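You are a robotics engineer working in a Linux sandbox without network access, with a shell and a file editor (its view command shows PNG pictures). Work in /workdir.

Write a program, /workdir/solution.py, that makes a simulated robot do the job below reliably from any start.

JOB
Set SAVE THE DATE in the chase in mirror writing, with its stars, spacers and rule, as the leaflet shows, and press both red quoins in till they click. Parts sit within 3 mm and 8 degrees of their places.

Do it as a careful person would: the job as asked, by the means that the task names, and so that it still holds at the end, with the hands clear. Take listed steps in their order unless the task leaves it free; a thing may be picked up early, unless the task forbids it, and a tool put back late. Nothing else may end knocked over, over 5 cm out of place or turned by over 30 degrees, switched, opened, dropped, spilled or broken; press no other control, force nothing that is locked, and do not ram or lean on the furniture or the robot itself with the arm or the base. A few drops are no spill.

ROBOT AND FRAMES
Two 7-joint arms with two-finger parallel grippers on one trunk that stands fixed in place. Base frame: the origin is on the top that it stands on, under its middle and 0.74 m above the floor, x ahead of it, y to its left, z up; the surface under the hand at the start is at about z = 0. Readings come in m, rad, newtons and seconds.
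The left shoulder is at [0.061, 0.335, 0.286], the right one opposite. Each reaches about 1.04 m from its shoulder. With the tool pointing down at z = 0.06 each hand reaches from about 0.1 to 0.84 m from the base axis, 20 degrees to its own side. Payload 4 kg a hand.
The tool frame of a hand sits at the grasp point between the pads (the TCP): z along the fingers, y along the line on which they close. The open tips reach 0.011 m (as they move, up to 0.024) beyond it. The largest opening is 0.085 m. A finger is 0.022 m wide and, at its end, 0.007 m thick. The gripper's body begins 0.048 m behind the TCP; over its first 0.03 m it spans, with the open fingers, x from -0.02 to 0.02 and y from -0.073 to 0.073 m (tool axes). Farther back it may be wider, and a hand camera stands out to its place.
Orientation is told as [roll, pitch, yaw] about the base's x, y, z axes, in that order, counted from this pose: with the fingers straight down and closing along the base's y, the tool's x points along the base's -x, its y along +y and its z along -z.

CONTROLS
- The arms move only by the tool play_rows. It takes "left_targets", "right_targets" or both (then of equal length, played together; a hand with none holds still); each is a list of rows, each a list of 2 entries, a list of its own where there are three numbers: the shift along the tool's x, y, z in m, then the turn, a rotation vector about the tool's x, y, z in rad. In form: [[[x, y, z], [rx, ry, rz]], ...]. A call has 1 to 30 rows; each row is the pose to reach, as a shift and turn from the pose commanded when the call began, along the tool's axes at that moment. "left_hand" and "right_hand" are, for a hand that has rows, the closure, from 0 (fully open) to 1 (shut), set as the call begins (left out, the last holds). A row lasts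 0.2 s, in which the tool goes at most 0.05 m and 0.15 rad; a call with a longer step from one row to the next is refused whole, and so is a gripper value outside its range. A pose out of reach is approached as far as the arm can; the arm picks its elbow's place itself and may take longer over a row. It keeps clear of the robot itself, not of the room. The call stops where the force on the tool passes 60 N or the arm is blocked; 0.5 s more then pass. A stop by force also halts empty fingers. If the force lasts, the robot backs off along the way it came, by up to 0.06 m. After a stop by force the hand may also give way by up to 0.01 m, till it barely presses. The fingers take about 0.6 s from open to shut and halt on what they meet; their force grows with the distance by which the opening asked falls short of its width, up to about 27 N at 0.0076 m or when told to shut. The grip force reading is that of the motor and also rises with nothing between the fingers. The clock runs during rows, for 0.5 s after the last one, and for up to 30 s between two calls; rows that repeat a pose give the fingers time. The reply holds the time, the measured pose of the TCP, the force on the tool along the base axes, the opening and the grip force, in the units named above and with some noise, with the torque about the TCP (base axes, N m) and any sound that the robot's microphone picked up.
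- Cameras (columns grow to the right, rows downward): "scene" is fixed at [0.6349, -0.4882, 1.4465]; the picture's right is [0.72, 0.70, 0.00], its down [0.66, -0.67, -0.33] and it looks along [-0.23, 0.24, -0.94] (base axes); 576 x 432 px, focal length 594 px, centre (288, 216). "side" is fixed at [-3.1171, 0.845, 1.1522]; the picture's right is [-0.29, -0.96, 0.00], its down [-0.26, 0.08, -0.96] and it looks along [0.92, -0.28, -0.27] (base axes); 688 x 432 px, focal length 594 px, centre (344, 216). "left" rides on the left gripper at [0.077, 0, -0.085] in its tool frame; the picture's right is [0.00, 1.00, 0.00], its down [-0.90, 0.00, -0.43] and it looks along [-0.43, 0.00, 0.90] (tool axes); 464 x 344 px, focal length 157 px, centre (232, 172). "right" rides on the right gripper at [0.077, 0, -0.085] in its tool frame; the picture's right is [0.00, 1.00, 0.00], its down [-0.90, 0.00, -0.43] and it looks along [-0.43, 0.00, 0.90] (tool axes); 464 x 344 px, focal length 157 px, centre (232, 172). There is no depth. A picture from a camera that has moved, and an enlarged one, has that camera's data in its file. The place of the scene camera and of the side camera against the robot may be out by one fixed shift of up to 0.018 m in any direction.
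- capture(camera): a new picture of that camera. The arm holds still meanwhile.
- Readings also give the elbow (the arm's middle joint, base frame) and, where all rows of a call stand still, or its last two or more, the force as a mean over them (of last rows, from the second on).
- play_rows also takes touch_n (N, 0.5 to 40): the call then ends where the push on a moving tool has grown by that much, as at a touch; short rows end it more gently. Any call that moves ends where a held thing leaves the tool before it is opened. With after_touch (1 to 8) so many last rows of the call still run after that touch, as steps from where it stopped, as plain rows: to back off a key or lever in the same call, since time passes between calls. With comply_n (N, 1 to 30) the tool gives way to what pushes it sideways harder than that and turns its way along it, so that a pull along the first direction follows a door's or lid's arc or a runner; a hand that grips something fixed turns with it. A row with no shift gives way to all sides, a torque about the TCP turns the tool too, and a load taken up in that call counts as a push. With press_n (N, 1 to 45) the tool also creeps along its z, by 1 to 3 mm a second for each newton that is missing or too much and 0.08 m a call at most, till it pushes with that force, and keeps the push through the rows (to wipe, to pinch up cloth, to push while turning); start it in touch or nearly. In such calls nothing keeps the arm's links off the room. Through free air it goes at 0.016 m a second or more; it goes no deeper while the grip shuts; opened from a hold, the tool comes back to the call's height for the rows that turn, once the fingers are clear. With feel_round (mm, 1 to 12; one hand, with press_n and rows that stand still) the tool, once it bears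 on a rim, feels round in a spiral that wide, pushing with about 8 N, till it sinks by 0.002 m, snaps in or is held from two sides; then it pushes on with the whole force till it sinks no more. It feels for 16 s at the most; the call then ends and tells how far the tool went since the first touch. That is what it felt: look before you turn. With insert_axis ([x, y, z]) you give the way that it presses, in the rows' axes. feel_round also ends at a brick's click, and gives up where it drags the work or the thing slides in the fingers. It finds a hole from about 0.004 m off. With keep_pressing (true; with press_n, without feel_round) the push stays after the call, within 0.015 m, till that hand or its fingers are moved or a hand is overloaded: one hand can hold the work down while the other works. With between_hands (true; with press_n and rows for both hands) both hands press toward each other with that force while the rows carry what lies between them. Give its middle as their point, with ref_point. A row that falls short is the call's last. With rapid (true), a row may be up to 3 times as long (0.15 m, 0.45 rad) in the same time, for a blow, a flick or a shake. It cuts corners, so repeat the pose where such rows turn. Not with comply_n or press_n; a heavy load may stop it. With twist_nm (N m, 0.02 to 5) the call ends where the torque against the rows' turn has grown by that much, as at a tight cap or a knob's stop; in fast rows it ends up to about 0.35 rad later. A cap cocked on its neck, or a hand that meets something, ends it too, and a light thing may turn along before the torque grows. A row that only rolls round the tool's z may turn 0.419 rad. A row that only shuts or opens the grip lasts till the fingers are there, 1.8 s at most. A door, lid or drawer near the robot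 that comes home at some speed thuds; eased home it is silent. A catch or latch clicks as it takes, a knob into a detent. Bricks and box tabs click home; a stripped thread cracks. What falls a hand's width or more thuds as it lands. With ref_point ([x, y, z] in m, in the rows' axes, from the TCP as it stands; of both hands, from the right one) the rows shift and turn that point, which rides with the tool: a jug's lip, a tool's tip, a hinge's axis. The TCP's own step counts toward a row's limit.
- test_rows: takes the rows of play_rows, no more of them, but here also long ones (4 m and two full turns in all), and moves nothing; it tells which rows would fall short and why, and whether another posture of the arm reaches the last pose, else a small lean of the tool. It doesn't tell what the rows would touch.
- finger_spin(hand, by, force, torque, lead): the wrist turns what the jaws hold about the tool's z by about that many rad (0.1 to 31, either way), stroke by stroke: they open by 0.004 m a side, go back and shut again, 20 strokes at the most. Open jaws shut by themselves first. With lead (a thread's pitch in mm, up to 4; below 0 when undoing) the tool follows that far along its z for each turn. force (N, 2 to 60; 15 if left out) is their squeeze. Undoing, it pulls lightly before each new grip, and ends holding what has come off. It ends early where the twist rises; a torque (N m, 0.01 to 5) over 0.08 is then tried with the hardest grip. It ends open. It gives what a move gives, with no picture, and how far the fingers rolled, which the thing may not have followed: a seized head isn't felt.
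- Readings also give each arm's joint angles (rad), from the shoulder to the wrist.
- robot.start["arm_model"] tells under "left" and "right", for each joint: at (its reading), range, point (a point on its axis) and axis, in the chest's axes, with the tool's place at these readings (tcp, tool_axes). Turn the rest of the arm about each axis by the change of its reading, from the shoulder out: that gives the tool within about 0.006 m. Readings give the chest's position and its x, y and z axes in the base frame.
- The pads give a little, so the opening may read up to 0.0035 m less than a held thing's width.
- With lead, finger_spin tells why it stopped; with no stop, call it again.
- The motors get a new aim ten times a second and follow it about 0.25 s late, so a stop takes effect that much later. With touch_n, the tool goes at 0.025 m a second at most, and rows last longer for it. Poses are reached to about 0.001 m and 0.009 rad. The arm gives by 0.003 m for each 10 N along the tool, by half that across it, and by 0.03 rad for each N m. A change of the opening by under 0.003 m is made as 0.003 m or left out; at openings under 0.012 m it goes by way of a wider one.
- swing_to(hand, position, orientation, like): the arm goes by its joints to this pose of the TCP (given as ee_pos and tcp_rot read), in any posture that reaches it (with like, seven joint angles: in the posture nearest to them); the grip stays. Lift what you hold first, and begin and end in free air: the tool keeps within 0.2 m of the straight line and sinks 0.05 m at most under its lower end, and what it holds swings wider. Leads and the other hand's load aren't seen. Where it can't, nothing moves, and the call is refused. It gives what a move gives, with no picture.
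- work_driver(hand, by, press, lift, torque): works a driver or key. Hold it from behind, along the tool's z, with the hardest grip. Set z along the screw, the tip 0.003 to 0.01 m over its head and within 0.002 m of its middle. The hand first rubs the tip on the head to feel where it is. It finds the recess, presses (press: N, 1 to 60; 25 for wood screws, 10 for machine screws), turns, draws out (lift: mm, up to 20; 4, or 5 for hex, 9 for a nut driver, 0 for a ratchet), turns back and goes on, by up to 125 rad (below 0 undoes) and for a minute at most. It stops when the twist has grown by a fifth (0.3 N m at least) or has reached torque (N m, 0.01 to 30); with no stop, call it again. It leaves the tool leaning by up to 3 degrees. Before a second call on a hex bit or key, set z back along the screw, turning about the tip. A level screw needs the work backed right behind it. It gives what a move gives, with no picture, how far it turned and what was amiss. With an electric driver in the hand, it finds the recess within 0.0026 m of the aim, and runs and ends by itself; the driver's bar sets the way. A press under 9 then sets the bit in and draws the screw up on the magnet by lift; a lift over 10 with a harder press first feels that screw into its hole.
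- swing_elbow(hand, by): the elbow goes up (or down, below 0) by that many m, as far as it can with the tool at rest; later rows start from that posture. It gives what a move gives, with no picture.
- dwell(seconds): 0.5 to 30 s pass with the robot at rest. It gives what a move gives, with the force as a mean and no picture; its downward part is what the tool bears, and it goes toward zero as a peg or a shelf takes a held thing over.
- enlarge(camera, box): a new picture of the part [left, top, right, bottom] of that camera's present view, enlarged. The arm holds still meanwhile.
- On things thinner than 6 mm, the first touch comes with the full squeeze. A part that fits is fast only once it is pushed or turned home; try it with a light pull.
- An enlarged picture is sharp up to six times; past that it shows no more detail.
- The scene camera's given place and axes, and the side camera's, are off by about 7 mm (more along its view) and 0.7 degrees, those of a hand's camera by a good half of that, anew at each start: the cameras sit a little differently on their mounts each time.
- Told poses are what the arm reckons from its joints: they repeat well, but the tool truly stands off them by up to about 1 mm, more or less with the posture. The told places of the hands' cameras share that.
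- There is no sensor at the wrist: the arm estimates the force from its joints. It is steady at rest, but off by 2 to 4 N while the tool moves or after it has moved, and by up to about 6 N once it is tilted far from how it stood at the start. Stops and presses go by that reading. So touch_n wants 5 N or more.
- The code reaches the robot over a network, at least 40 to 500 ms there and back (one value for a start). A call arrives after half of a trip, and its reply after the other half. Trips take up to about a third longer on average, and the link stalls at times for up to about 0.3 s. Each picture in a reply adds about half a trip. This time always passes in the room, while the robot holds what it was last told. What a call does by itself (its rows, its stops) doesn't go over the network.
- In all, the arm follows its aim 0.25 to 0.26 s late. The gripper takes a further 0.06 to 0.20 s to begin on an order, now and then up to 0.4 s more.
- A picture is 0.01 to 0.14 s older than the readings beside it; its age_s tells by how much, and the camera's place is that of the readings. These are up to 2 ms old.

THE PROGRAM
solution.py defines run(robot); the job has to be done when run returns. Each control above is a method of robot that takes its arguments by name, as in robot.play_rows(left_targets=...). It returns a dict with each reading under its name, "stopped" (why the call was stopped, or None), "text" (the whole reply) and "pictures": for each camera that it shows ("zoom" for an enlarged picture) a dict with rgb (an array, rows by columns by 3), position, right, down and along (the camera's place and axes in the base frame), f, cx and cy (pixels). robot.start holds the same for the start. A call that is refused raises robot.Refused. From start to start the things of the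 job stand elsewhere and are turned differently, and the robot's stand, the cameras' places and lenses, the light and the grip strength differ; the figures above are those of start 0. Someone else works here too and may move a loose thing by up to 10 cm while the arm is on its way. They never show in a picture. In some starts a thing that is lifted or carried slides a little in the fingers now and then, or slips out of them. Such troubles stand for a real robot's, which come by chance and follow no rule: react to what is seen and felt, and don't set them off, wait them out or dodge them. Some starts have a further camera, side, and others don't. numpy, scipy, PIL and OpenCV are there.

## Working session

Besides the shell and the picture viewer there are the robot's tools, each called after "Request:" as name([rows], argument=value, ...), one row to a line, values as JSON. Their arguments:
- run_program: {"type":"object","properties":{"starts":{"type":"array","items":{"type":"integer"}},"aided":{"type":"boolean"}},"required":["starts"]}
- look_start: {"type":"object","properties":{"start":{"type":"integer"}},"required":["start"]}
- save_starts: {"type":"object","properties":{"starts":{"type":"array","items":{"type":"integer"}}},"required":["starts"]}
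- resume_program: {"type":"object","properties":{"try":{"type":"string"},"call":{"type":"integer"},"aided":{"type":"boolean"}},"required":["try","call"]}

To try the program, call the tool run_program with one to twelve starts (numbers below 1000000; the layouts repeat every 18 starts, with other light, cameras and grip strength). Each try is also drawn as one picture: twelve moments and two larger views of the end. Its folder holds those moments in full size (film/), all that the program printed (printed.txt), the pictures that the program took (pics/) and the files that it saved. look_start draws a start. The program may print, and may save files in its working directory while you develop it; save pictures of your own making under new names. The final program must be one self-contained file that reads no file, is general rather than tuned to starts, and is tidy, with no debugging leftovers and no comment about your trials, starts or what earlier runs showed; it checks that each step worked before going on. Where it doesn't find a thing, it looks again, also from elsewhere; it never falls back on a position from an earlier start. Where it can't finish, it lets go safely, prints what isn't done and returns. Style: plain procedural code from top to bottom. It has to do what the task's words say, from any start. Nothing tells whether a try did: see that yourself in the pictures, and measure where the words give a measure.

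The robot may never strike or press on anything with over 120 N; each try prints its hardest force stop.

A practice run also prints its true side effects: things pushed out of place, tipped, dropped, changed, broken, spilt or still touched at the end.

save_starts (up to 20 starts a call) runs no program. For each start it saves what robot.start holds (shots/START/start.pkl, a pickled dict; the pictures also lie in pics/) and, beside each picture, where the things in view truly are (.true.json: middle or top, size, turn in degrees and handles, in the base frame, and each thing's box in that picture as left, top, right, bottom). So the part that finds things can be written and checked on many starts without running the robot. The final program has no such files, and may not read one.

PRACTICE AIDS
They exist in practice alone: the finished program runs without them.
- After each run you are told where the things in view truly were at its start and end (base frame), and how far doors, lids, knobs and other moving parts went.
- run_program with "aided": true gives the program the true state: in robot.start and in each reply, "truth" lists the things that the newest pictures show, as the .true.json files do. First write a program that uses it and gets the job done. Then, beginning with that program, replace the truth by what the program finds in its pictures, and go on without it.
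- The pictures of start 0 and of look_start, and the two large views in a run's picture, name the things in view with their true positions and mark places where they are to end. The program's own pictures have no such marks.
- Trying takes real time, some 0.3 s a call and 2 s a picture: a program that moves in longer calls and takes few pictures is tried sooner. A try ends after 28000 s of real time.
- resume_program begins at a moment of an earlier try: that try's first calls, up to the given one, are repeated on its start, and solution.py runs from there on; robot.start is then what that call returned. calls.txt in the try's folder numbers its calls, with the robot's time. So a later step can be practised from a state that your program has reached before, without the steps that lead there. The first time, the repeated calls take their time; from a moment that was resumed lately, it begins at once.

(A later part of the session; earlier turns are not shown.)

```bash
cd /workdir; cat src/a_head.py src/b_see.py
```

```text
"""Sets SAVE THE DATE in the chase, lays the rule and presses both quoins in.

Lengths are in metres and poses are 4 x 4 matrices. The frame of a part lies in the middle of
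the top of its body, with x along the row, y toward the head of the letter and z up. The frame
of the chase lies in the middle of its top, with the red marks toward -x.
"""
import math
import re
from contextlib import suppress
from functools import lru_cache
from itertools import product
from types import SimpleNamespace

import cv2
import numpy as np
from scipy import ndimage
from scipy.optimize import least_squares
from scipy.spatial.transform import Rotation

# The forme as the leaflet shows it: each row from its closed end to its red mark.
ROWS = ((0.042, ("S", "A", "V", "E", "spacer", "T", "H", "E")),
        (-0.042, ("spacer", "star", "D", "A", "T", "E", "star", "spacer")))

WIDTH = {"S": 0.0158, "A": 0.0227, "V": 0.0232, "E": 0.0197, "T": 0.0208, "H": 0.0238,
         "D": 0.0213, "R": 0.0230, "N": 0.0223, "O": 0.0221, "star": 0.0226,
         "spacer": 0.0160, "quoin": 0.0160, "rule": 0.1200}
DEPTH = dict.fromkeys(WIDTH, 0.0254) | {"rule": 0.0080}
BODY = 0.0205
RELIEF = 0.0025
RULE_STRIPES = 0.117
PLAIN = ("spacer", "quoin", "rule")
SYMMETRIC = ("H", "O", "star") + PLAIN

# Outlines of the raised faces as seen from above, in tenths of a millimetre.
GLYPHS = {
@@GLYPHS@@    "rule": "-585,8 585,8 585,28 -585,28 / -585,-28 585,-28 585,-8 -585,-8",
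}

CHASE_SIZE = (0.210, 0.144)
CHASE_TOP = 0.018
CHASE_BEVEL = 0.0013
CHANNEL_FLOOR = 0.008
CHANNEL_END = 0.0898
RED_MARK = (-0.0973, 0.0113, 0.0239)
TRAY_FLOOR = 0.005
TABLE_COLOUR = np.array([0.74, 0.86, 1.0])

# The robot.
SIDE = {"left": 1, "right": -1}
SHOULDER = {hand: np.array([0.06, 0.33 * side, 0.286]) for hand, side in SIDE.items()}
UPPER_ARM, FOREARM, WRIST_TO_TCP = 0.421, 0.3145, 0.3095
NEAREST_WRIST, FARTHEST_WRIST = 0.243, 0.712
CAMERA = np.array([0.077, 0.0, -0.085])
TIP = 0.0243
PAD = 0.011
FULL_OPENING = 0.085
DOWN = np.diag([-1.0, 1.0, -1.0, 1.0])
BITE = 0.008
FINGER_SLACK = 0.005
CARRY_HEIGHT = 0.045
HALF_TURN = np.diag([-1.0, -1.0, 1.0, 1.0])


class Mishap(Exception):
    """A step did not work out and has to be tried afresh."""


class Stuck(Exception):
    """The job cannot go on."""


# ---------------------------------------------------------------------------------- geometry

def pose(position=(0, 0, 0), yaw=0.0, pitch=0.0, roll=0.0):
    (cy, cp, cr), (sy, sp, sr) = ([f(a) for a in (yaw, pitch, roll)] for f in (math.cos, math.sin))
    return np.array([[cy * cp, cy * sp * sr - sy * cr, cy * sp * cr + sy * sr, position[0]],
                     [sy * cp, sy * sp * sr + cy * cr, sy * sp * cr - cy * sr, position[1]],
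                     [-sp, cp * sr, cp * cr, position[2]],
                     [0, 0, 0, 1]])


def tool_pose(position, yaw=0.0, pitch=0.0, roll=0.0):
    return pose(position, yaw, pitch, roll) @ DOWN


def angles(tool):
    """The yaw, pitch and roll of a tool pose."""
    matrix = tool @ DOWN
    return heading(matrix), math.asin(-matrix[2, 0]), math.atan2(matrix[2, 1], matrix[2, 2])


def twisted(matrix, change):
    """The pose after a shift and a rotation vector, both along its own axes."""
    step = np.eye(4)
    step[:3, :3] = cv2.Rodrigues(np.array(change[3:6], float))[0]
    step[:3, 3] = change[:3]
    return matrix @ step


def raised(matrix, height):
    return pose((0, 0, height)) @ matrix


def apply(matrix, points):
    return np.asarray(points) @ matrix[:3, :3].T + matrix[:3, 3]


def heading(matrix):
    return np.arctan2(matrix[1, 0], matrix[0, 0])


def wrap(angle):
    return (angle + np.pi) % (2 * np.pi) - np.pi


def apart(a, b):
    """The distance of two poses over the table."""
    return np.linalg.norm(a[:2, 3] - b[:2, 3])


def rectangle(width, depth, x=0.0, y=0.0):
    return np.array([[-1, -1], [1, -1], [1, 1], [-1, 1]]) * [width / 2, depth / 2] + [x, y]


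def disc(radius):
    return cv2.getStructuringElement(cv2.MORPH_ELLIPSE, (2 * radius + 1, 2 * radius + 1))


# ---------------------------------------------------------------------------------- pictures

def make_view(picture, mount, gains):
    """A picture with the pose of its camera, corrected by mount, and its colours balanced."""
    u, _, v = np.linalg.svd(np.stack([picture[k] for k in ("right", "down", "along")], axis=1))
    told = np.eye(4)
    told[:3, :3], told[:3, 3] = u @ v, picture["position"]
    return SimpleNamespace(told=told, pose=told @ mount, f=picture["f"], shades={},
                           centre=np.array([picture["cx"], picture["cy"]]) - 0.5,
                           rgb=(picture["rgb"] * gains).astype(np.float32))


def project(view, points):
    local = (np.asarray(points) - view.pose[:3, 3]) @ view.pose[:3, :3]
    return view.centre + view.f * local[..., :2] / np.maximum(local[..., 2:], 1e-3)


def sample(image, pixels, outside=np.nan):
    pixels = np.clip(pixels, -10, 5000).astype(np.float32)
    return cv2.remap(image, pixels[..., 0], pixels[..., 1], cv2.INTER_LINEAR,
                     borderMode=cv2.BORDER_CONSTANT, borderValue=(outside,) * 3)


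def grid(frame, columns, rows, pitch):
    """The points of a plan about a frame: columns go along its x, rows against its y."""
    j, i = np.meshgrid(np.arange(columns) - (columns - 1) / 2, np.arange(rows) - (rows - 1) / 2)
    return apply(frame, np.stack([j, -i, 0 * j], axis=-1) * pitch)


def shade_of(rgb, name):
    """A grey picture in which the named surface is brighter than what surrounds it."""
    r, g, b = np.moveaxis(rgb, -1, 0)
    if name == "gold":
        return g * g / 255
    if name == "face":
        return -16 * np.sqrt(r)
    if name == "spacer":
        return np.minimum(r, b) - 0.5 * np.abs(r - b)
    if name == "quoin":
        return np.maximum(r - 1.5 * g, 0)
    if name == "mark":
        return r - g
    return -2 * np.abs(b - r)


def shade(view, name):
    if name not in view.shades:
        view.shades[name] = cv2.GaussianBlur(shade_of(view.rgb, name), (0, 0), 0.7)
    return view.shades[name]


def surfaces(rgb):
    """Masks of what has the colour of the table, of wood and of bare metal."""
    r, g, b = np.moveaxis(rgb, -1, 0)
    blue = (b - r) / (b + r + 1)
    wood = (blue < -0.18) & (g > 0.55 * r) & (g < 0.87 * r)
    return (blue > 0.1) & (b > 30), wood, np.abs(blue) < 0.08


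def colour_gains(view):
    """The gains that give the table its true colour."""
    points = grid(pose((0.3, 0, 0)), 50, 100, 0.008)
    colours = sample(view.rgb, project(view, points)).reshape(-1, 3)
    colours = colours[colours.min(axis=1) > 40]
    blue = colours[:, 2] / colours[:, 0]
    gains = TABLE_COLOUR / np.median(colours[blue > np.percentile(blue, 70)], axis=0)
    return gains / gains.mean()


# ------------------------------------------------------------------------------ edge fitting

def glyph(kind):
    return [np.array([corner.split(",") for corner in loop.split()], float) / 1e4
            for loop in GLYPHS[kind].split("/")]


def edges(name, loops, z, spacing):
    """Points with their tangents along outlines that have the named surface on their left."""
    points, tangents = [], []
    for loop in loops:
        for a, b in zip(loop, np.roll(loop, -1, axis=0)):
            length = np.linalg.norm(b - a)
            count = max(int(length / spacing), int(length > 0.0012))
            for share in (np.arange(count) + 1) / (count + 1):
                points.append([*(a + share * (b - a)), z])
                tangents.append([*((b - a) / length), 0])
    return name, np.array(points), np.array(tangents)


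@lru_cache(None)
def outline(kind):
    if kind == "chase":
        marks = [rectangle(*RED_MARK[1:], RED_MARK[0], y) for y, _ in ROWS]
        return [edges("metal", [rectangle(*CHASE_SIZE)], -CHASE_BEVEL, 0.002),
                edges("mark", marks, 0, 0.002)]
    if kind == "rule":
        ends = [np.array([loop[k], loop[k + 1]]) for loop in glyph(kind) for k in (1, -1)]
        name, points, tangents = edges("gold", ends, RELIEF, 0.0003)
        outward = points[:, 0] * tangents[:, 1] > 0
        return [edges("gold", glyph(kind), RELIEF, 0.003), (name, points[outward], tangents[outward])]
    if kind in GLYPHS:
        face = rectangle(WIDTH[kind], DEPTH[kind])
        return [edges("gold", glyph(kind), RELIEF, 0.0008), edges("face", [face], 0, 0.002)]
    return [edges(kind, [rectangle(WIDTH[kind] - 0.0004, DEPTH[kind] - 0.0004)], 0, 0.0008)]


def match_edges(view, kind, place, reach):
    """For each point of the outline in view, the best edge within reach of it in the picture."""
    found = []
    steps = np.linspace(-1, 1, 41)
    for name, points, tangents in outline(kind):
        world = apply(place, points)
        pixels = project(view, world)
        along = project(view, apply(place, points + 1e-4 * tangents)) - pixels
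        normals = np.stack([-along[:, 1], along[:, 0]], axis=1)
        normals /= np.linalg.norm(normals, axis=1, keepdims=True) + 1e-12
        scale = np.linalg.norm(world - view.pose[:3, 3], axis=1) / view.f
        span = np.maximum(reach / scale, 1.5)
        line = pixels[:, None] + (span[:, None] * steps)[..., None] * normals[:, None]
        fall = (sample(shade(view, name), line - 0.6 * normals[:, None])
                - sample(shade(view, name), line + 0.6 * normals[:, None]))
        seen = np.isfinite(fall).all(axis=1)
        fall = np.nan_to_num(fall)
        best = np.argmax(fall * (1 - 0.4 * steps ** 2), axis=1)
        rows = np.arange(len(best))
        strength = fall[rows, best]
        near = np.abs(steps - steps[best, None]) * span[:, None] < 1.0
        weight = np.maximum(fall - 0.6 * strength[:, None], 0) * near + 1e-9
        offset = span * (weight @ steps) / weight.sum(axis=1)
        typical = np.percentile(strength[seen], 75) if seen.any() else 0
        good = (strength > max(5, 0.2 * typical)) & (best > 0) & (best < len(steps) - 1)
        found.append([x[seen] for x in (points, pixels + offset[:, None] * normals, normals, scale, good)])
    return [np.concatenate(column) for column in zip(*found)]


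def fit(view, kind, place, free=(0, 1, 5), reaches=(0.002, 0.001, 0.0007)):
    """Moves a pose along the free ones of its six axes till its outline lies on the picture's
    edges. Gives the pose and the share of the whole outline that was found there."""
    total = sum(len(points) for _, points, _ in outline(kind))
    axes = np.eye(6)[list(free)]
    for reach in reaches:
        points, targets, normals, scale, good = match_edges(view, kind, place, reach)
        if good.sum() < 12:
            return place, 0.0

        def misses(trial):
            return ((project(view, apply(trial, points)) - targets) * normals).sum(axis=1) * scale

        for _ in range(4):
            miss = misses(place)
            slopes = np.stack([(misses(twisted(place, 1e-5 * a)) - miss) / 1e-5 for a in axes], axis=1)
            weighted = slopes.T * good / (1 + (miss / (0.25 * reach)) ** 2)
            damping = np.diag(np.where(np.array(free) < 3, 1e-2, 1e-6))
            place = twisted(place, -np.linalg.solve(weighted @ slopes + damping, weighted @ miss) @ axes)
    close = np.abs(misses(place)) < np.maximum(0.0003, 0.5 * scale)
    return place, (good & close).sum() / total


# ---------------------------------------------------------------------------- finding things

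PLAN_PITCH = 0.0008
PATCH = 43


@lru_cache(None)
def templates(name):
    """Plan views of the tops of the parts with the named surface, in steps of five degrees."""
    kinds = [k for k in GLYPHS if k != "rule"] if name == "gold" else [name]
    labels, values, masks = [], [], []

    def drawn(loops, yaw):
        canvas = np.zeros((4 * PATCH, 4 * PATCH), np.float32)
        turned = [loop @ pose(yaw=yaw)[:2, :2].T * [1, -1] for loop in loops]
        corners = [np.round(16 * (4 * loop / PLAN_PITCH + 2 * PATCH - 0.5)) for loop in turned]
        cv2.fillPoly(canvas, [loop.astype(np.int32) for loop in corners], 1.0, shift=4)
        return cv2.resize(canvas, (PATCH, PATCH), interpolation=cv2.INTER_AREA)

    for kind in kinds:
        rim = 0.0 if kind in GLYPHS else 0.006
        loops = glyph(kind) if kind in GLYPHS else [rectangle(WIDTH[kind], DEPTH[kind])]
        for yaw in np.radians(np.arange(0, 180 if kind in SYMMETRIC else 360, 5)):
            mask = drawn([rectangle(WIDTH[kind] + rim, DEPTH[kind] + rim)], yaw).ravel() > 0.9
            value = cv2.GaussianBlur(drawn(loops, yaw), (0, 0), 0.7).ravel()
            value = (value - value[mask].mean()) * mask
            labels.append((kind, yaw))
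            values.append(value / np.linalg.norm(value))
            masks.append(mask)
    return labels, np.array(values, np.float32), np.array(masks, np.float32)


def recognise(view, name, point):
    """The part with the named surface whose top best matches the picture near a point."""
    labels, values, masks = templates(name)
    slack = 7
    points = grid(pose(point), PATCH + 2 * slack, PATCH + 2 * slack, PLAN_PITCH)
    plan = sample(shade(view, name), project(view, points), 0)
    windows = np.lib.stride_tricks.sliding_window_view(plan - plan.mean(), (PATCH, PATCH))
    windows = windows.reshape(-1, PATCH * PATCH)
    spread = (windows ** 2) @ masks.T - (windows @ masks.T) ** 2 / masks.sum(axis=1)
    scores = windows @ values.T / np.sqrt(np.maximum(spread, 0) + 9 * masks.sum(axis=1))
    window, best = np.unravel_index(np.argmax(scores), scores.shape)
    i, j = divmod(window, 2 * slack + 1)
    kind, yaw = labels[best]
    middle = points[i + PATCH // 2, j + PATCH // 2] - [0, 0, RELIEF * (kind in GLYPHS)]
    return kind, pose(middle, yaw), scores.max()


def on_chase(chase, point, margin=0.0):
    local = apply(np.linalg.inv(chase), point)[..., :2]
    return np.all(np.abs(local) < np.array(CHASE_SIZE) / 2 + margin, axis=-1)


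def ground_under(view, point, chase):
    """The height of the tray, table or chase that a part seen at this point stands on."""
    if chase is not None and on_chase(chase, point):
        x, y, _ = np.abs(apply(np.linalg.inv(chase), point))
        return CHANNEL_FLOOR if abs(y - ROWS[0][0]) < 0.008 and x < CHANNEL_END else CHASE_TOP
    turns = np.linspace(0, 2 * np.pi, 48, endpoint=False)
    ring = np.stack([np.cos(turns), np.sin(turns), 0 * turns], axis=1)
    around = np.array([[point[0], point[1], 0.012] + radius * ring for radius in (0.024, 0.030)])
    table, wood, _ = surfaces(sample(view.rgb, project(view, around)))
    if (table | wood).mean() < 0.25:
        return None
    return TRAY_FLOOR if wood.sum() > 1.3 * table.sum() else 0.0


def at_height(view, point, z):
    """The point at height z on the same line of sight."""
    eye = view.pose[:3, 3]
    return eye + (point - eye) * (z - eye[2]) / (point[2] - eye[2])


def find_blocks(view, middle, radius, chase, free=(0, 1, 5)):
    """All upright letters, stars, spacers and quoins within a square about the middle."""
    size = 2 * int(radius / PLAN_PITCH) + PATCH
    points = grid(pose((middle[0], middle[1], TRAY_FLOOR + BODY)), size, size, PLAN_PITCH)
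    plan = sample(cv2.GaussianBlur(view.rgb, (0, 0), 0.7), project(view, points))
    if np.isnan(plan).all():
        return []
    r, g, b = np.moveaxis(plan, -1, 0)
    level = np.nanmedian(np.maximum(r, b))
    strokes = cv2.morphologyEx(np.log(np.nan_to_num(g, nan=level) + 10), cv2.MORPH_TOPHAT, disc(6))
    pale = (np.abs(b - r) < 0.09 * (b + r)) & (b > 0.5 * level)
    red = (r > 2 * g) & (r > 2 * b) & (r > 0.3 * level)
    evidence = {"gold": 12 * np.maximum(strokes - 0.3, 0) * (g > b), "spacer": pale,
                "quoin": red * np.nan_to_num(r) / np.percentile(r[red], 90) if red.any() else red}
    blocks = []
    for name, weight in evidence.items():
        smooth = cv2.GaussianBlur(weight.astype(np.float32), (0, 0), 8)
        wide = cv2.GaussianBlur(weight.astype(np.float32), (0, 0), 20)
        peaks = (smooth == ndimage.maximum_filter(smooth, 17)) & (smooth - wide > 0.12)
        for point in points[peaks]:
            ground = ground_under(view, point, chase)
            if ground is None:
                continue
            seen = at_height(view, point, ground + BODY + RELIEF * (name == "gold"))
            kind, place, likeness = recognise(view, name, seen)
            if likeness < 0.6:
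                continue
            turns = (0, np.pi / 2) if kind == "star" else (0, np.pi) if kind == "S" else (0,)
            found, support = max((fit(view, kind, place @ pose(yaw=turn), free) for turn in turns),
                                 key=lambda result: result[1])
            if support > (0.35 if likeness > 0.85 and name == "gold" else 0.55):
                place = pose(at_height(view, found[:3, 3], ground + BODY), heading(found))
                blocks.append(SimpleNamespace(kind=kind, pose=place, score=likeness + support))
    blocks.sort(key=lambda block: -block.score)
    return [a for k, a in enumerate(blocks) if all(apart(a.pose, b.pose) > 0.013 for b in blocks[:k])]


MAP_PITCH = 0.004
MAP_FRAME = pose((0.34, 0, 0))
MAP_POINTS = grid(MAP_FRAME, 221, 381, MAP_PITCH)


def map_view(view, z):
    return sample(view.rgb, project(view, MAP_POINTS + [0, 0, z]))


def find_trays(view):
    table, wood, _ = surfaces(map_view(view, TRAY_FLOOR))
    wood = cv2.morphologyEx(wood.astype(np.uint8), cv2.MORPH_OPEN, disc(1))
    labels, count = ndimage.label(ndimage.binary_fill_holes(cv2.morphologyEx(wood, cv2.MORPH_CLOSE, disc(3))))
    trays = []
    for patch in (labels == k + 1 for k in range(count)):
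        border = cv2.dilate(patch.astype(np.uint8), disc(5)).astype(bool) & ~patch
        if patch.sum() * MAP_PITCH ** 2 > 0.015 and table[border].mean() > 0.3:
            trays.append(SimpleNamespace(middle=MAP_POINTS[patch].mean(axis=0), area=patch))
    return trays


def find_chase(view):
    """The pose of the chase from a view of most of it, or None."""
    plan = map_view(view, CHASE_TOP)
    table, wood, metal = surfaces(plan)
    evidence = metal.astype(np.float32) - (table | wood)
    redness = np.nan_to_num(np.clip((plan[..., 0] - plan[..., 1]) / (plan[..., 0] + 1) - 0.3, 0, 0.2)) * 5
    local = grid(np.eye(4), 81, 81, MAP_PITCH)
    guesses = []
    for yaw in np.radians(np.arange(0, 360, 4)):
        x, y, _ = np.moveaxis(apply(pose(yaw=-yaw), local), -1, 0)
        beyond = np.maximum(np.abs(x) - CHASE_SIZE[0] / 2, np.abs(y) - CHASE_SIZE[1] / 2)
        body, border = (beyond < 0) & (beyond > -0.016), (beyond > 0) & (beyond < 0.016)
        marks = (np.abs(x - RED_MARK[0]) < 0.006) & (np.abs(np.abs(y) - ROWS[0][0]) < 0.012)
        score = (cv2.filter2D(evidence, -1, body / body.sum() - border / border.sum())
                 + cv2.filter2D(redness.astype(np.float32), -1, 0.6 * marks / marks.sum()))
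        guesses.append((score.max(), yaw, MAP_POINTS.reshape(-1, 3)[np.argmax(score)]))
    score, yaw, middle = max(guesses, key=lambda guess: guess[0])
    if score < 1.0:
        return None
    place, _ = fit(view, "chase", pose(middle + [0, 0, CHASE_TOP], yaw), reaches=(0.008, 0.004, 0.002))
    turned = place @ pose(yaw=np.pi)
    marks = np.array([[[RED_MARK[0], y + side, 0] for y, _ in ROWS] for side in (-0.006, 0, 0.006)])
    red = [np.mean(sample(shade(view, "mark"), project(view, apply(p, marks)), 0)) for p in (place, turned)]
    if abs(red[0] - red[1]) < 15:
        return None
    return place if red[0] > red[1] else turned


def shows_chase(view, place):
    """Whether the view has metal just inside this outline of the chase and table just outside."""
    _, points, tangents = outline("chase")[0]
    inward = 0.003 * np.cross([0, 0, 1], tangents)
    pixels = project(view, apply(place, [points + inward, points - inward]))
    r, _, b = np.moveaxis(sample(cv2.GaussianBlur(view.rgb, (0, 0), 0.7), pixels), -1, 0)
    inside, outside = (b - r) / (b + r + 1)
    edge = (outside - inside > 0.06) & (np.abs(inside) < 0.1)
    ends = np.abs(tangents[:, 1]) > 0.5
    return edge[ends].sum() >= 16 and edge[~ends].sum() >= 80 and (inside > 0.1).sum() < 8


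def find_rule(view, middle=(0.32, 0.0), size=(0.6, 1.3)):
    """The rough pose of the rule: the brass bar that has the blue table on both sides."""
    pitch = 0.002
    points = grid(pose((*middle, BODY + RELIEF)), int(size[0] / pitch), int(size[1] / pitch), pitch)
    plan = sample(view.rgb, project(view, points))
    r, g, b = np.moveaxis(plan, -1, 0)
    table, wood, _ = surfaces(plan)
    trays = cv2.morphologyEx(wood.astype(np.uint8), cv2.MORPH_CLOSE, disc(9))
    trays = cv2.dilate(cv2.morphologyEx(trays, cv2.MORPH_OPEN, disc(14)), disc(6)) > 0
    brass = (g - b > 0.08 * (g + b)) & (g > 0.7 * r) & ~trays
    labels, count = ndimage.label(cv2.dilate(brass.astype(np.uint8), disc(1)))
    bars = []
    for k in np.flatnonzero(np.bincount(labels[brass], minlength=count + 1) > 60):
        patch = (labels == k) & brass
        spots = points[patch][:, :2]
        centre = np.average(spots, axis=0, weights=g[patch] ** 4)
        axes = np.linalg.svd(spots - spots.mean(axis=0), full_matrices=False)[2]
        length, width = np.ptp(spots @ axes.T, axis=0)
        border = (cv2.dilate(patch.astype(np.uint8), disc(7)) > cv2.dilate(patch.astype(np.uint8), disc(3)))
        if 0.09 < length < 0.15 and width < 0.04 and table[border].mean() > 0.4:
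            bars.append((table[border].mean(), pose((*centre, BODY), np.arctan2(axes[0, 1], axes[0, 0]))))
    return max(bars, key=lambda bar: bar[0])[1] if bars else None


def fit_rule(view, place, free=(0, 1, 5)):
    """Fits the rule from a rough pose: first across it, then by the end that is nearer the camera."""
    place, _ = fit(view, "rule", place, (1, 5), (0.0015, 0.001))
    near = np.sign(apply(np.linalg.inv(place), view.pose[:3, 3])[0])
    shifts = np.arange(-0.03, 0.03, 0.0002)
    stripes = [[(near * (RULE_STRIPES / 2 + shift), y, RELIEF) for shift in shifts] for y in (-0.0018, 0.0018)]
    profile = sample(shade(view, "gold"), project(view, apply(place, stripes))).mean(axis=0)
    fall = np.nan_to_num(-ndimage.gaussian_filter1d(profile, 3, order=1))
    return fit(view, "rule", place @ pose((near * shifts[np.argmax(fall)], 0, 0)), free, (0.001, 0.0007))
```

```bash
cd /workdir; cat src/c_reach.py src/d_move.py
```

```text
# ------------------------------------------------------------------------------------- reach

def wrist_offset(hand, tool):
    return tool[:3, 3] - WRIST_TO_TCP * tool[:3, 2] - SHOULDER[hand]


def posture(hand, tool):
    """The joint angles that put a hand at a pose with the elbow up, or as near as they can."""
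    x, y, z = wrist_offset(hand, tool)
    bend = (x * x + y * y + z * z - UPPER_ARM ** 2 - FOREARM ** 2) / (2 * UPPER_ARM * FOREARM)
    elbow = math.acos(min(max(bend, -1), 1))
    azimuth = math.atan2(y, x)
    shoulder = (math.atan2(math.hypot(x, y), z)
                - math.atan2(FOREARM * math.sin(elbow), UPPER_ARM + FOREARM * math.cos(elbow)))
    rest = pose(yaw=azimuth, pitch=shoulder + elbow)[:3, :3].T @ tool[:3, :3] * [-1, -1, 1]
    side = SIDE[hand]
    return [-side * azimuth, shoulder, 0.0, elbow, side * math.atan2(rest[1, 2], rest[0, 2]),
            math.acos(min(max(rest[2, 2], -1), 1)), side * math.atan2(rest[2, 1], -rest[2, 0])]


def twist(hand, tool):
    """How far the camera is turned from pointing away from the arm's own base."""
    x, y, _ = tool[:3, 3] - SHOULDER[hand]
    return wrap(angles(tool)[0] + np.pi - math.atan2(y, x))


def facing(hand, position, turn, pitch=0.0, roll=0.0):
    """The tool pose at a position that has the given twist."""
    x, y, _ = np.array(position) - SHOULDER[hand]
    return tool_pose(position, math.atan2(y, x) + turn - np.pi, pitch, roll)


def strain(hand, tool):
    """How awkward a pose is for an arm: zero with room to spare, infinite where it cannot be held."""
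    span = np.linalg.norm(wrist_offset(hand, tool))
    if not NEAREST_WRIST < span < FARTHEST_WRIST:
        return np.inf
    joints = posture(hand, tool)
    roll = max(abs(joints[6]), abs(twist(hand, tool)))
    camera = apply(tool, CAMERA)
    gap = min(math.dist(point[:2], base[:2]) for point in (camera, tool[:2, 3]) for base in SHOULDER.values())
    if roll > 2.8 or joints[5] > 1.95 or abs(joints[4]) > 2.2 or gap < 0.115:
        return np.inf
    return (2 * max(roll - 1.8, 0) ** 2 + 20 * max(span - 0.66, 0) + 30 * max(0.26 - span, 0)
            + 10 * max(0.16 - gap, 0))


def within_reach(hand, tool, margin=-0.004):
    """The pose, moved toward or away from the arm's base as far as its reach demands."""
    offset = wrist_offset(hand, tool)
    radius = np.linalg.norm(offset[:2])
    near, far = (math.sqrt(max(span ** 2 - offset[2] ** 2, 0.2 ** 2))
                 for span in (NEAREST_WRIST + margin, FARTHEST_WRIST - margin))
    return pose([*offset[:2] * (np.clip(radius, near, far) / radius - 1), 0]) @ tool


def glide(hand, start, goal, step):
    """Poses in steps from start to goal, turning the way that keeps the last joint in range."""
    ends = np.array([[*tool[:3, 3], twist(hand, tool), *angles(tool)[1:]] for tool in (start, goal)])
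    count = 1
    while True:
        poses = [within_reach(hand, facing(hand, between[:3], *between[3:]))
                 for between in np.linspace(*ends, count + 1)[1:-1]] + [goal]
        rows = np.array([row(a, b) for a, b in zip([start] + poses, poses)])
        excess = (np.linalg.norm(rows, axis=2) / [step, 0.135]).max()
        if excess <= 1 or count > 200:
            return poses
        count = max(count + 1, int(count * excess))


def row(start, goal):
    """The shift and the turn that lead from one pose to another, along the axes of the first."""
    change = np.linalg.inv(start) @ goal
    return [change[:3, 3].tolist(), Rotation.from_matrix(change[:3, :3]).as_rotvec().tolist()]


# ------------------------------------------------------------------------------------ moving

def note(world, reply):
    """Keeps the readings of a reply."""
    world.readings = reply
    for line in reply["text"].splitlines():
        if not re.match("left_|right_|clock|chest|head pan|(left|right) joints allow|a touch in row", line) and "as much as was asked" not in line:  #D
            print(("! " if line.startswith("heard") else "  ") + f"{reply['clock']} {line[:200]}")  #D
        for sound in re.findall("snap|click|pop", line) if line.startswith("heard") else []:
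            world.clicked = sound != "pop"
    for hand in SIDE:
        roll, pitch, yaw = reply[f"{hand}_tcp_rot"]
        world.tools[hand] = tool_pose(reply[f"{hand}_ee_pos"], yaw, pitch, roll)
    return reply


def tool_of(world):
    return world.tools[world.hand]


def reading(world, name):
    return world.readings[f"{world.hand}_{name}"]


def play(world, poses, opening=None, **options):
    """Leads the working hand through the poses. Gives the reason if it was stopped."""
    if opening is not None:
        options[f"{world.hand}_hand"] = 1 - opening / FULL_OPENING
    options[f"{world.hand}_targets"] = [row(tool_of(world), goal) for goal in poses]
    return note(world, world.robot.play_rows(**options))["stopped"]


def move(world, goal, step=0.04, opening=None):
    """Goes straight to a pose through free air."""
    while True:
        poses = glide(world.hand, tool_of(world), goal, step)
        batch = poses[:20]
        stopped = play(world, batch + batch[-1:], opening)
        shift, turn = np.linalg.norm(row(tool_of(world), batch[-1]), axis=1)
        if stopped or shift > 0.006 or turn > 0.05:
            world.blocked = not stopped
            print(f"  short {np.round(batch[-1][:3, 3], 3)} at {np.round(tool_of(world)[:3, 3], 3)} {shift:.3f} {turn:.3f} q {reading(world, 'joint angles')} F {reading(world, 'wrist_force')}")  #D
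            raise Mishap(stopped or "the arm falls short")
        if len(poses) == len(batch):
            return


def feel(world, goal, force, step=0.004):
    """Goes slowly toward a pose close by. Tells whether a touch ended the move."""
    poses = glide(world.hand, tool_of(world), goal, max(step, math.dist(tool_of(world)[:3, 3], goal[:3, 3]) / 25))
    return play(world, poses, touch_n=force) is not None


def set_fingers(world, opening):
    play(world, [tool_of(world)] * 2, opening)
    return reading(world, "grip_width")


def room_at(world, points):
    """How far points are from the edge of the open ground; below zero beyond it."""
    local = (np.asarray(points)[..., :2] - MAP_POINTS[0, 0, :2]) * [1, -1] / MAP_PITCH
    j, i = np.moveaxis(np.clip(np.round(local).astype(int), 0, np.array(world.room.shape[::-1]) - 1), -1, 0)
    return world.room[i, j]


def intrusion(world, tool):
    """How far the hand, its camera or the wrist come too close to what stands round the open ground."""
    points = apply(tool, [(0, 0, 0), (0, -0.07, -0.06), (0, 0.07, -0.06), CAMERA, (0, 0, -0.15), (0, 0, -0.3)])
    return max(*[0.05, 0.0, 0.0, 0.025, 0.055, 0.055] - room_at(world, points), 0)


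def burden(world, hand, tool):
    """How awkward a pose is for an arm, what stands about and the parked arm included."""
    idle = world.parking["left" if hand == "right" else "right"]
    gap = math.dist(apply(tool, (0, 0, -WRIST_TO_TCP))[:2], idle[:2])
    return strain(hand, tool) + 40 * intrusion(world, tool) + 10 * max(0.3 - gap, 0) + 200 * max(0.16 - gap, 0)


def route(world, goal):
    """The poses to head for: the goal, after a detour if the straight way intrudes anywhere."""
    hand, start = world.hand, tool_of(world)

    def cost(goals):
        poses = [tool for a, b in zip([start] + goals, goals) for tool in glide(hand, a, b, 0.04)]
        return max(intrusion(world, tool) for tool in poses) + 0.0002 * len(poses)

    if cost([goal]) < max(intrusion(world, start), intrusion(world, goal)) + 0.015:
        return [goal]
    z = max(start[2, 3], goal[2, 3])
    spots = MAP_POINTS[::15, ::15][world.room[::15, ::15] > 0.08]
    detours = [facing(hand, (x, y, z), twist(hand, end)) for x, y, _ in spots for end in (start, goal)]
    return min([[goal]] + [[via, goal] for via in detours if strain(hand, via) < np.inf], key=cost)


def swing(world, goal):
    """Goes by the joints to a pose high above the table, ending with the elbow up."""
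    yaw, pitch, roll = angles(goal)
    try:
        reply = world.robot.swing_to(hand=world.hand, position=goal[:3, 3].tolist(),
                                     orientation=[roll, pitch, yaw], like=posture(world.hand, goal))
    except world.robot.Refused as refusal:
        print(f"! swing refused {refusal}")  #D
        move(world, goal)
    else:
        if note(world, reply)["stopped"]:
            raise Mishap(reply["stopped"])


def above(world, hand, tool):
    """A high pose near another one, from which the arm can swing clear of everything."""
    turn = np.clip(twist(hand, tool), -2.4, 2.4)
    for x, y in np.linspace(tool[:2, 3], (0.36, 0.08 * SIDE[hand]), 13):
        high = facing(hand, (x, y, 0.32), turn)
        if 0.32 < math.dist((x, y), SHOULDER[hand][:2]) < 0.52 and SIDE[hand] * y > -0.06 and room_at(world, (x, y)) > 0.14:
            break
    return high


def roll_to(world, turn):
    """Turns the hand about its own axis to a given twist."""
    start = tool_of(world)
    while abs(change := twist(world.hand, tool_of(world)) - turn) > 0.3:
        rolls = np.linspace(0, np.clip(change, -2.8, 2.8), 9)[1:]
        if play(world, [tool_of(world) @ pose(yaw=roll) for roll in rolls]) or np.allclose(tool_of(world), start, atol=0.1):
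            return
        start = tool_of(world)


def park(world):
    hand = world.hand
    if hand is not None:
        if tool_of(world)[2, 3] < 0.3:
            move(world, above(world, hand, tool_of(world)))
        swing(world, facing(hand, world.parking[hand], np.clip(twist(hand, tool_of(world)), -2.4, 2.4)))
        world.hand = None


def unblock(world):
    """Frees an arm that has got no farther: goes up as far as it can and swings to an easy pose."""
    start = tool_of(world)
    play(world, [raised(start, z) for z in np.linspace(0, max(0.25 - start[2, 3], 0), 9)[1:]])
    if tool_of(world)[2, 3] > 0.14:
        swing(world, facing(world.hand, (0.38, 0.12 * SIDE[world.hand], 0.32), twist(world.hand, start) / 2))
    world.blocked = False


def bring_in(world, hand, goal):
    """Swings a hand from its parking place to a high pose, once the other one is parked."""
    park(world)
    world.hand = hand
    roll_to(world, twist(hand, goal))
    swing(world, goal)


def travel(world, hand, goal, step=0.04, opening=None):
    """Brings a hand to a pose above the work, with the other one out of the way."""
    if world.hand != hand:
        bring_in(world, hand, above(world, hand, goal))
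    for waypoint in route(world, goal):
        move(world, waypoint, step, opening)
    sag = SHOULDER[hand][2] + UPPER_ARM * math.cos(posture(hand, goal)[1]) - reading(world, "elbow")[2]
    print(f"   travel {hand} {np.round(goal[:3, 3], 3)} sag {sag:.3f} q {reading(world, 'joint angles')}")  #D
    if sag > 0.03:
        note(world, world.robot.swing_elbow(hand=hand, by=float(sag)))


# ----------------------------------------------------------------------------------- looking

def look(world, points=None):
    """A view by the working hand's camera, enlarged to the given points."""
    hand, camera = world.hand, world.cameras[world.hand]
    if points is None:
        picture = world.robot.capture(camera=hand)["pictures"][hand]
    else:
        camera.pose = tool_of(world) @ camera.on_tool @ camera.mount
        pixels = np.clip(project(camera, points), 0, camera.size)
        low, high = pixels.min(axis=0), pixels.max(axis=0)
        size = camera.size * max(*(high - low) / camera.size, 1 / 6)
        corner = np.clip((low + high - size) / 2, 0, camera.size - size)
        box = np.round([*corner, *(corner + size)]).astype(int).tolist()
        picture = world.robot.enlarge(camera=hand, box=box)["pictures"]["zoom"]
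    return make_view(picture, camera.mount, camera.gains)


def corners(place, width, depth):
    return apply(place, np.c_[rectangle(width, depth), np.zeros(4)])


def remember(world, parts):
    """Takes newly seen parts into the list of loose ones, in place of what was thought to be there."""
    for part in parts:
        if any(apart(part.pose, world.chase @ place.pose) < 0.008 for place in world.done):
            continue
        if any(part.kind == kind and apart(part.pose, place) < 0.006 for kind, place in world.mirages):
            continue
        if part.kind == "spacer" != world.lost and on_chase(world.chase, part.pose[:3, 3], 0.02):
            continue
        former = [old for old in world.loose if apart(old.pose, part.pose) < 0.013]
        if part.kind in SYMMETRIC:
            # A part that looks the same both ways up is taken to stand as it did, or as the letters by it.
            like = ([old for old in former if old.kind == part.kind]
                    or [other for other in parts + world.loose
                        if other.kind not in SYMMETRIC and apart(other.pose, part.pose) < 0.15])
            if sum(other.pose[:2, 0] @ part.pose[:2, 0] for other in like) < 0:
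                part.pose = part.pose @ HALF_TURN
        world.loose = [old for old in world.loose if all(old is not gone for gone in former)] + [part]


def note_rule(world, place):
    if place is not None:
        world.loose = [part for part in world.loose if part.kind != "rule"]
        remember(world, [SimpleNamespace(kind="rule", pose=place)])


def forget(world, place):
    world.loose = [part for part in world.loose if apart(part.pose, place) > 0.005]


def calibrate(world, hand, tray):
    """Works out how a hand's camera sits on it, from views of a tray at several turns and heights."""
    camera = world.cameras[hand]
    views, spots, sights = [], [], []
    sense = np.copysign(1, twist(hand, world.tools[hand]))
    for turn, aside, z in ((1.5, 0, 0.19), (0.7, 0.05, 0.10), (0, -0.07, 0.17), (0, 0.07, 0.17),
                           (-0.7, -0.05, 0.10), (-1.5, 0, 0.19)):
        tool = facing(hand, (*tray[:2], z), sense * turn) @ pose((-0.04, aside, 0))
        with suppress(Mishap):
            travel(world, hand, within_reach(hand, tool, margin=0.03), opening=FULL_OPENING)
        views.append(look(world, corners(pose(tray), 1.2 * z, 1.2 * z)))
        for block in find_blocks(views[-1], tray, 0.16, world.chase, free=(0, 1, 2, 5)):
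            middle = block.pose[:3, 3]
            known = [k for k, spot in enumerate(spots) if math.dist(spot, middle) < 0.028]
            sights.append((views[-1], known[0] if known else len(spots), project(views[-1], middle)))
            spots += [] if known else [middle]
    if len(sights) - len(spots) < 8:
        return False

    def misses(unknowns):
        mount = twisted(np.eye(4), unknowns[:6])
        for view in views:
            view.pose = view.told @ mount
        points = np.c_[unknowns[6:].reshape(-1, 2), np.array(spots)[:, 2]]
        errors = [(project(view, points[k]) - pixel) * view.pose[2, 3] / view.f for view, k, pixel in sights]
        return np.r_[np.ravel(errors), 0.03 * unknowns[:6]]

    result = least_squares(misses, np.r_[np.zeros(6), np.array(spots)[:, :2].ravel()],
                           loss="cauchy", f_scale=0.0005, x_scale=0.001)
    print(f"calibrated {hand} {np.round(result.x[:6] * 1000, 2)} median {np.median(np.abs(result.fun)) * 1000:.3f} sights {len(sights)} spots {len(spots)}")  #D
    if np.median(np.abs(misses(result.x))) > 0.0005:
        return False
    camera.mount = twisted(np.eye(4), result.x[:6])
    for view in views:
        remember(world, find_blocks(view, tray, 0.16, world.chase))
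    return True


def map_ground(world, table):
    """Maps how far each point lies inside the open ground, and inside bare table or a tray's floor."""
    chase = on_chase(world.chase, MAP_POINTS)
    trays = np.any([tray.area for tray in world.trays], axis=0)
    ground = cv2.morphologyEx((table | chase | trays).astype(np.uint8), cv2.MORPH_CLOSE, disc(7))
    labels, _ = ndimage.label(cv2.morphologyEx(ground, cv2.MORPH_OPEN, disc(3)))
    ground = labels == labels[chase].max()
    inside = ndimage.distance_transform_edt
    world.room = MAP_PITCH * (inside(ground) - inside(~ground))
    for hand, side in SIDE.items():
        for y in (0.30, 0.35, 0.40, 0.45):
            if room_at(world, (0.35, side * y)) > 0.12:
                world.parking[hand] = (0.35, side * y, 0.48)
    world.floors = {0.0: MAP_PITCH * inside(table & ground & ~trays), TRAY_FLOOR: MAP_PITCH * inside(trays) - 0.01}


def raise_hands(world):
    """Lifts both hands clear, parks them elbow up and balances their cameras' colours."""
    for hand in sorted(SIDE, key=lambda hand: -SIDE[hand] * world.tools[hand][1, 3]):
        world.hand = hand
        start = tool_of(world)
        play(world, [raised(start, z) for z in np.linspace(0, max(0.38 - start[2, 3], 0), 9)[1:]], FULL_OPENING)
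        note(world, world.robot.swing_elbow(hand=hand, by=0.3))
        swing(world, facing(hand, world.parking[hand], -1.3 * SIDE[hand]))
        world.cameras[hand].gains = colour_gains(look(world))
    world.hand = None


def lookouts():
    return [(hand, tool_pose((x, y, 0.44), np.pi)) for hand, x, y in
            (("left", 0.31, 0.03), ("right", 0.31, -0.06), ("left", 0.24, -0.04), ("right", 0.40, 0.02))]


def take_stock(world, views):
    """Notes the chase, the trays, the rule and the open ground from views of the whole table."""
    table = np.zeros(MAP_POINTS.shape[:2], bool)
    world.trays, chases = [], []
    for hand, view in views:
        view.pose = view.told @ world.cameras[hand].mount
        table |= surfaces(map_view(view, 0))[0]
        world.trays += [new for new in find_trays(view)
                        if all(math.dist(new.middle, old.middle) > 0.1 for old in world.trays)]
        chases.append(find_chase(view))
    world.chase = next((chase for chase in chases if chase is not None), world.chase)
    if world.chase is not None and world.trays:
        map_ground(world, table)
        for _, view in views:
            note_rule(world, find_rule(view))


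def survey(world):
    """Looks over the table from above, and calibrates both cameras on the blocks in the trays."""
    views = []
    for hand, tool in lookouts():
        bring_in(world, hand, tool)
        views.append((hand, look(world)))
        take_stock(world, views)
        if world.chase is not None and len(world.trays) > 1:
            break
    if world.chase is None or not world.trays:
        raise Stuck("the chase or the trays are nowhere to be seen")
    for hand in sorted(SIDE, key=lambda hand: hand != world.hand):
        trays = sorted(world.trays, key=lambda tray: math.dist(tray.middle, SHOULDER[hand]))
        if not any(calibrate(world, hand, tray.middle) for tray in trays[:1] + trays):
            raise Stuck(f"the {hand} camera does not show the blocks clearly")
    take_stock(world, views)
    print("chase", np.round(world.chase[:3, 3], 4), np.degrees(heading(world.chase)), "trays", [np.round(t.middle, 3) for t in world.trays], world.parking)  #D
    print("loose", " ".join(f"{p.kind}({p.pose[0, 3]:.3f},{p.pose[1, 3]:.3f},{np.degrees(heading(p.pose)):.0f})" for p in world.loose))  #D


def vantage(world, hand, wanted):
    """The pose nearest to a wanted one from which a hand can safely look, and how poor it is."""
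    options = []
    for share in (0, 0.15, 0.3):
        inward = pose([*share * (np.array([0.33, 0.1 * SIDE[hand]]) - wanted[:2, 3]), 0])
        tool = within_reach(hand, inward @ wanted, 0.02)
        options.append((burden(world, hand, tool) + 200 * intrusion(world, tool) + 30 * apart(tool, wanted), tool))
    return min(options, key=lambda option: option[0])


def look_from(world, plans, points):
    """Views of some points from the cheapest of several plans, each a hand and its wanted poses."""
    def cost(plan):
        hand, tools = plan
        change = 0.5 * (hand != world.hand) + 0.15 * abs(twist(hand, tools[0]) - twist(hand, world.tools[hand]))
        return np.mean([min(vantage(world, hand, tool)[0], 20) for tool in tools]) + change

    hand, tools = min(plans, key=cost)
    views = []
    for poorness, tool in (vantage(world, hand, tool) for tool in tools):
        if poorness < 10:
            travel(world, hand, tool, opening=FULL_OPENING)
            views.append(look(world, points))
    return views


def look_down(world, point, height, size):
    """A view of a square of ground from straight above, in a list that is empty if it is out of reach."""
    plans = [(hand, [facing(hand, (*point[:2], height), turn) @ pose((-0.3 * height, 0, 0))])
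             for hand, turn in product(SIDE, np.linspace(-2.4, 2.4, 13))]
    return look_from(world, plans, corners(pose((*point[:2], BODY)), size, size))


def look_round(world, point, height, size):
    """Views of a square of ground from four sides."""
    plans = [(hand, [facing(hand, (*point[:2], height), turn + sense * more) @ pose((-0.055, 0.85 * side * height, 0))
                     for more, side in ((-0.8, 1), (-0.8, -1), (0.8, -1), (0.8, 1))])
             for hand, turn, sense in product(SIDE, np.linspace(-1.8, 1.8, 7), (-1, 1))]
    return look_from(world, plans, corners(pose((*point[:2], BODY)), size, size))


def scan(world, point):
    """Looks over the ground round a point from above and notes the upright parts on it."""
    for view in look_down(world, point, 0.21, 0.24):
        world.loose = [part for part in world.loose
                       if part.kind in SYMMETRIC or math.dist(part.pose[:2, 3], point[:2]) > 0.08]
        remember(world, find_blocks(view, point, 0.15, world.chase))
        note_rule(world, find_rule(view, point[:2], (0.4, 0.4)))


def search(world, kind, near):
    """Scans the open ground, nearest first, until a loose part of a kind is known."""
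    points = list(MAP_POINTS[10::35, 10::35][world.room[10::35, 10::35] > 0.07])
    points.sort(key=lambda point: math.dist(point[:2], near[:2]))
    for point in [tray.middle for tray in world.trays] + [world.chase[:3, 3]] + points:
        if any(part.kind == kind for part in world.loose):
            return
        try:
            scan(world, point)
        except Mishap:
            unblock(world)
    if not any(part.kind == kind for part in world.loose):
        raise Stuck(f"no {kind} is to be found")
```

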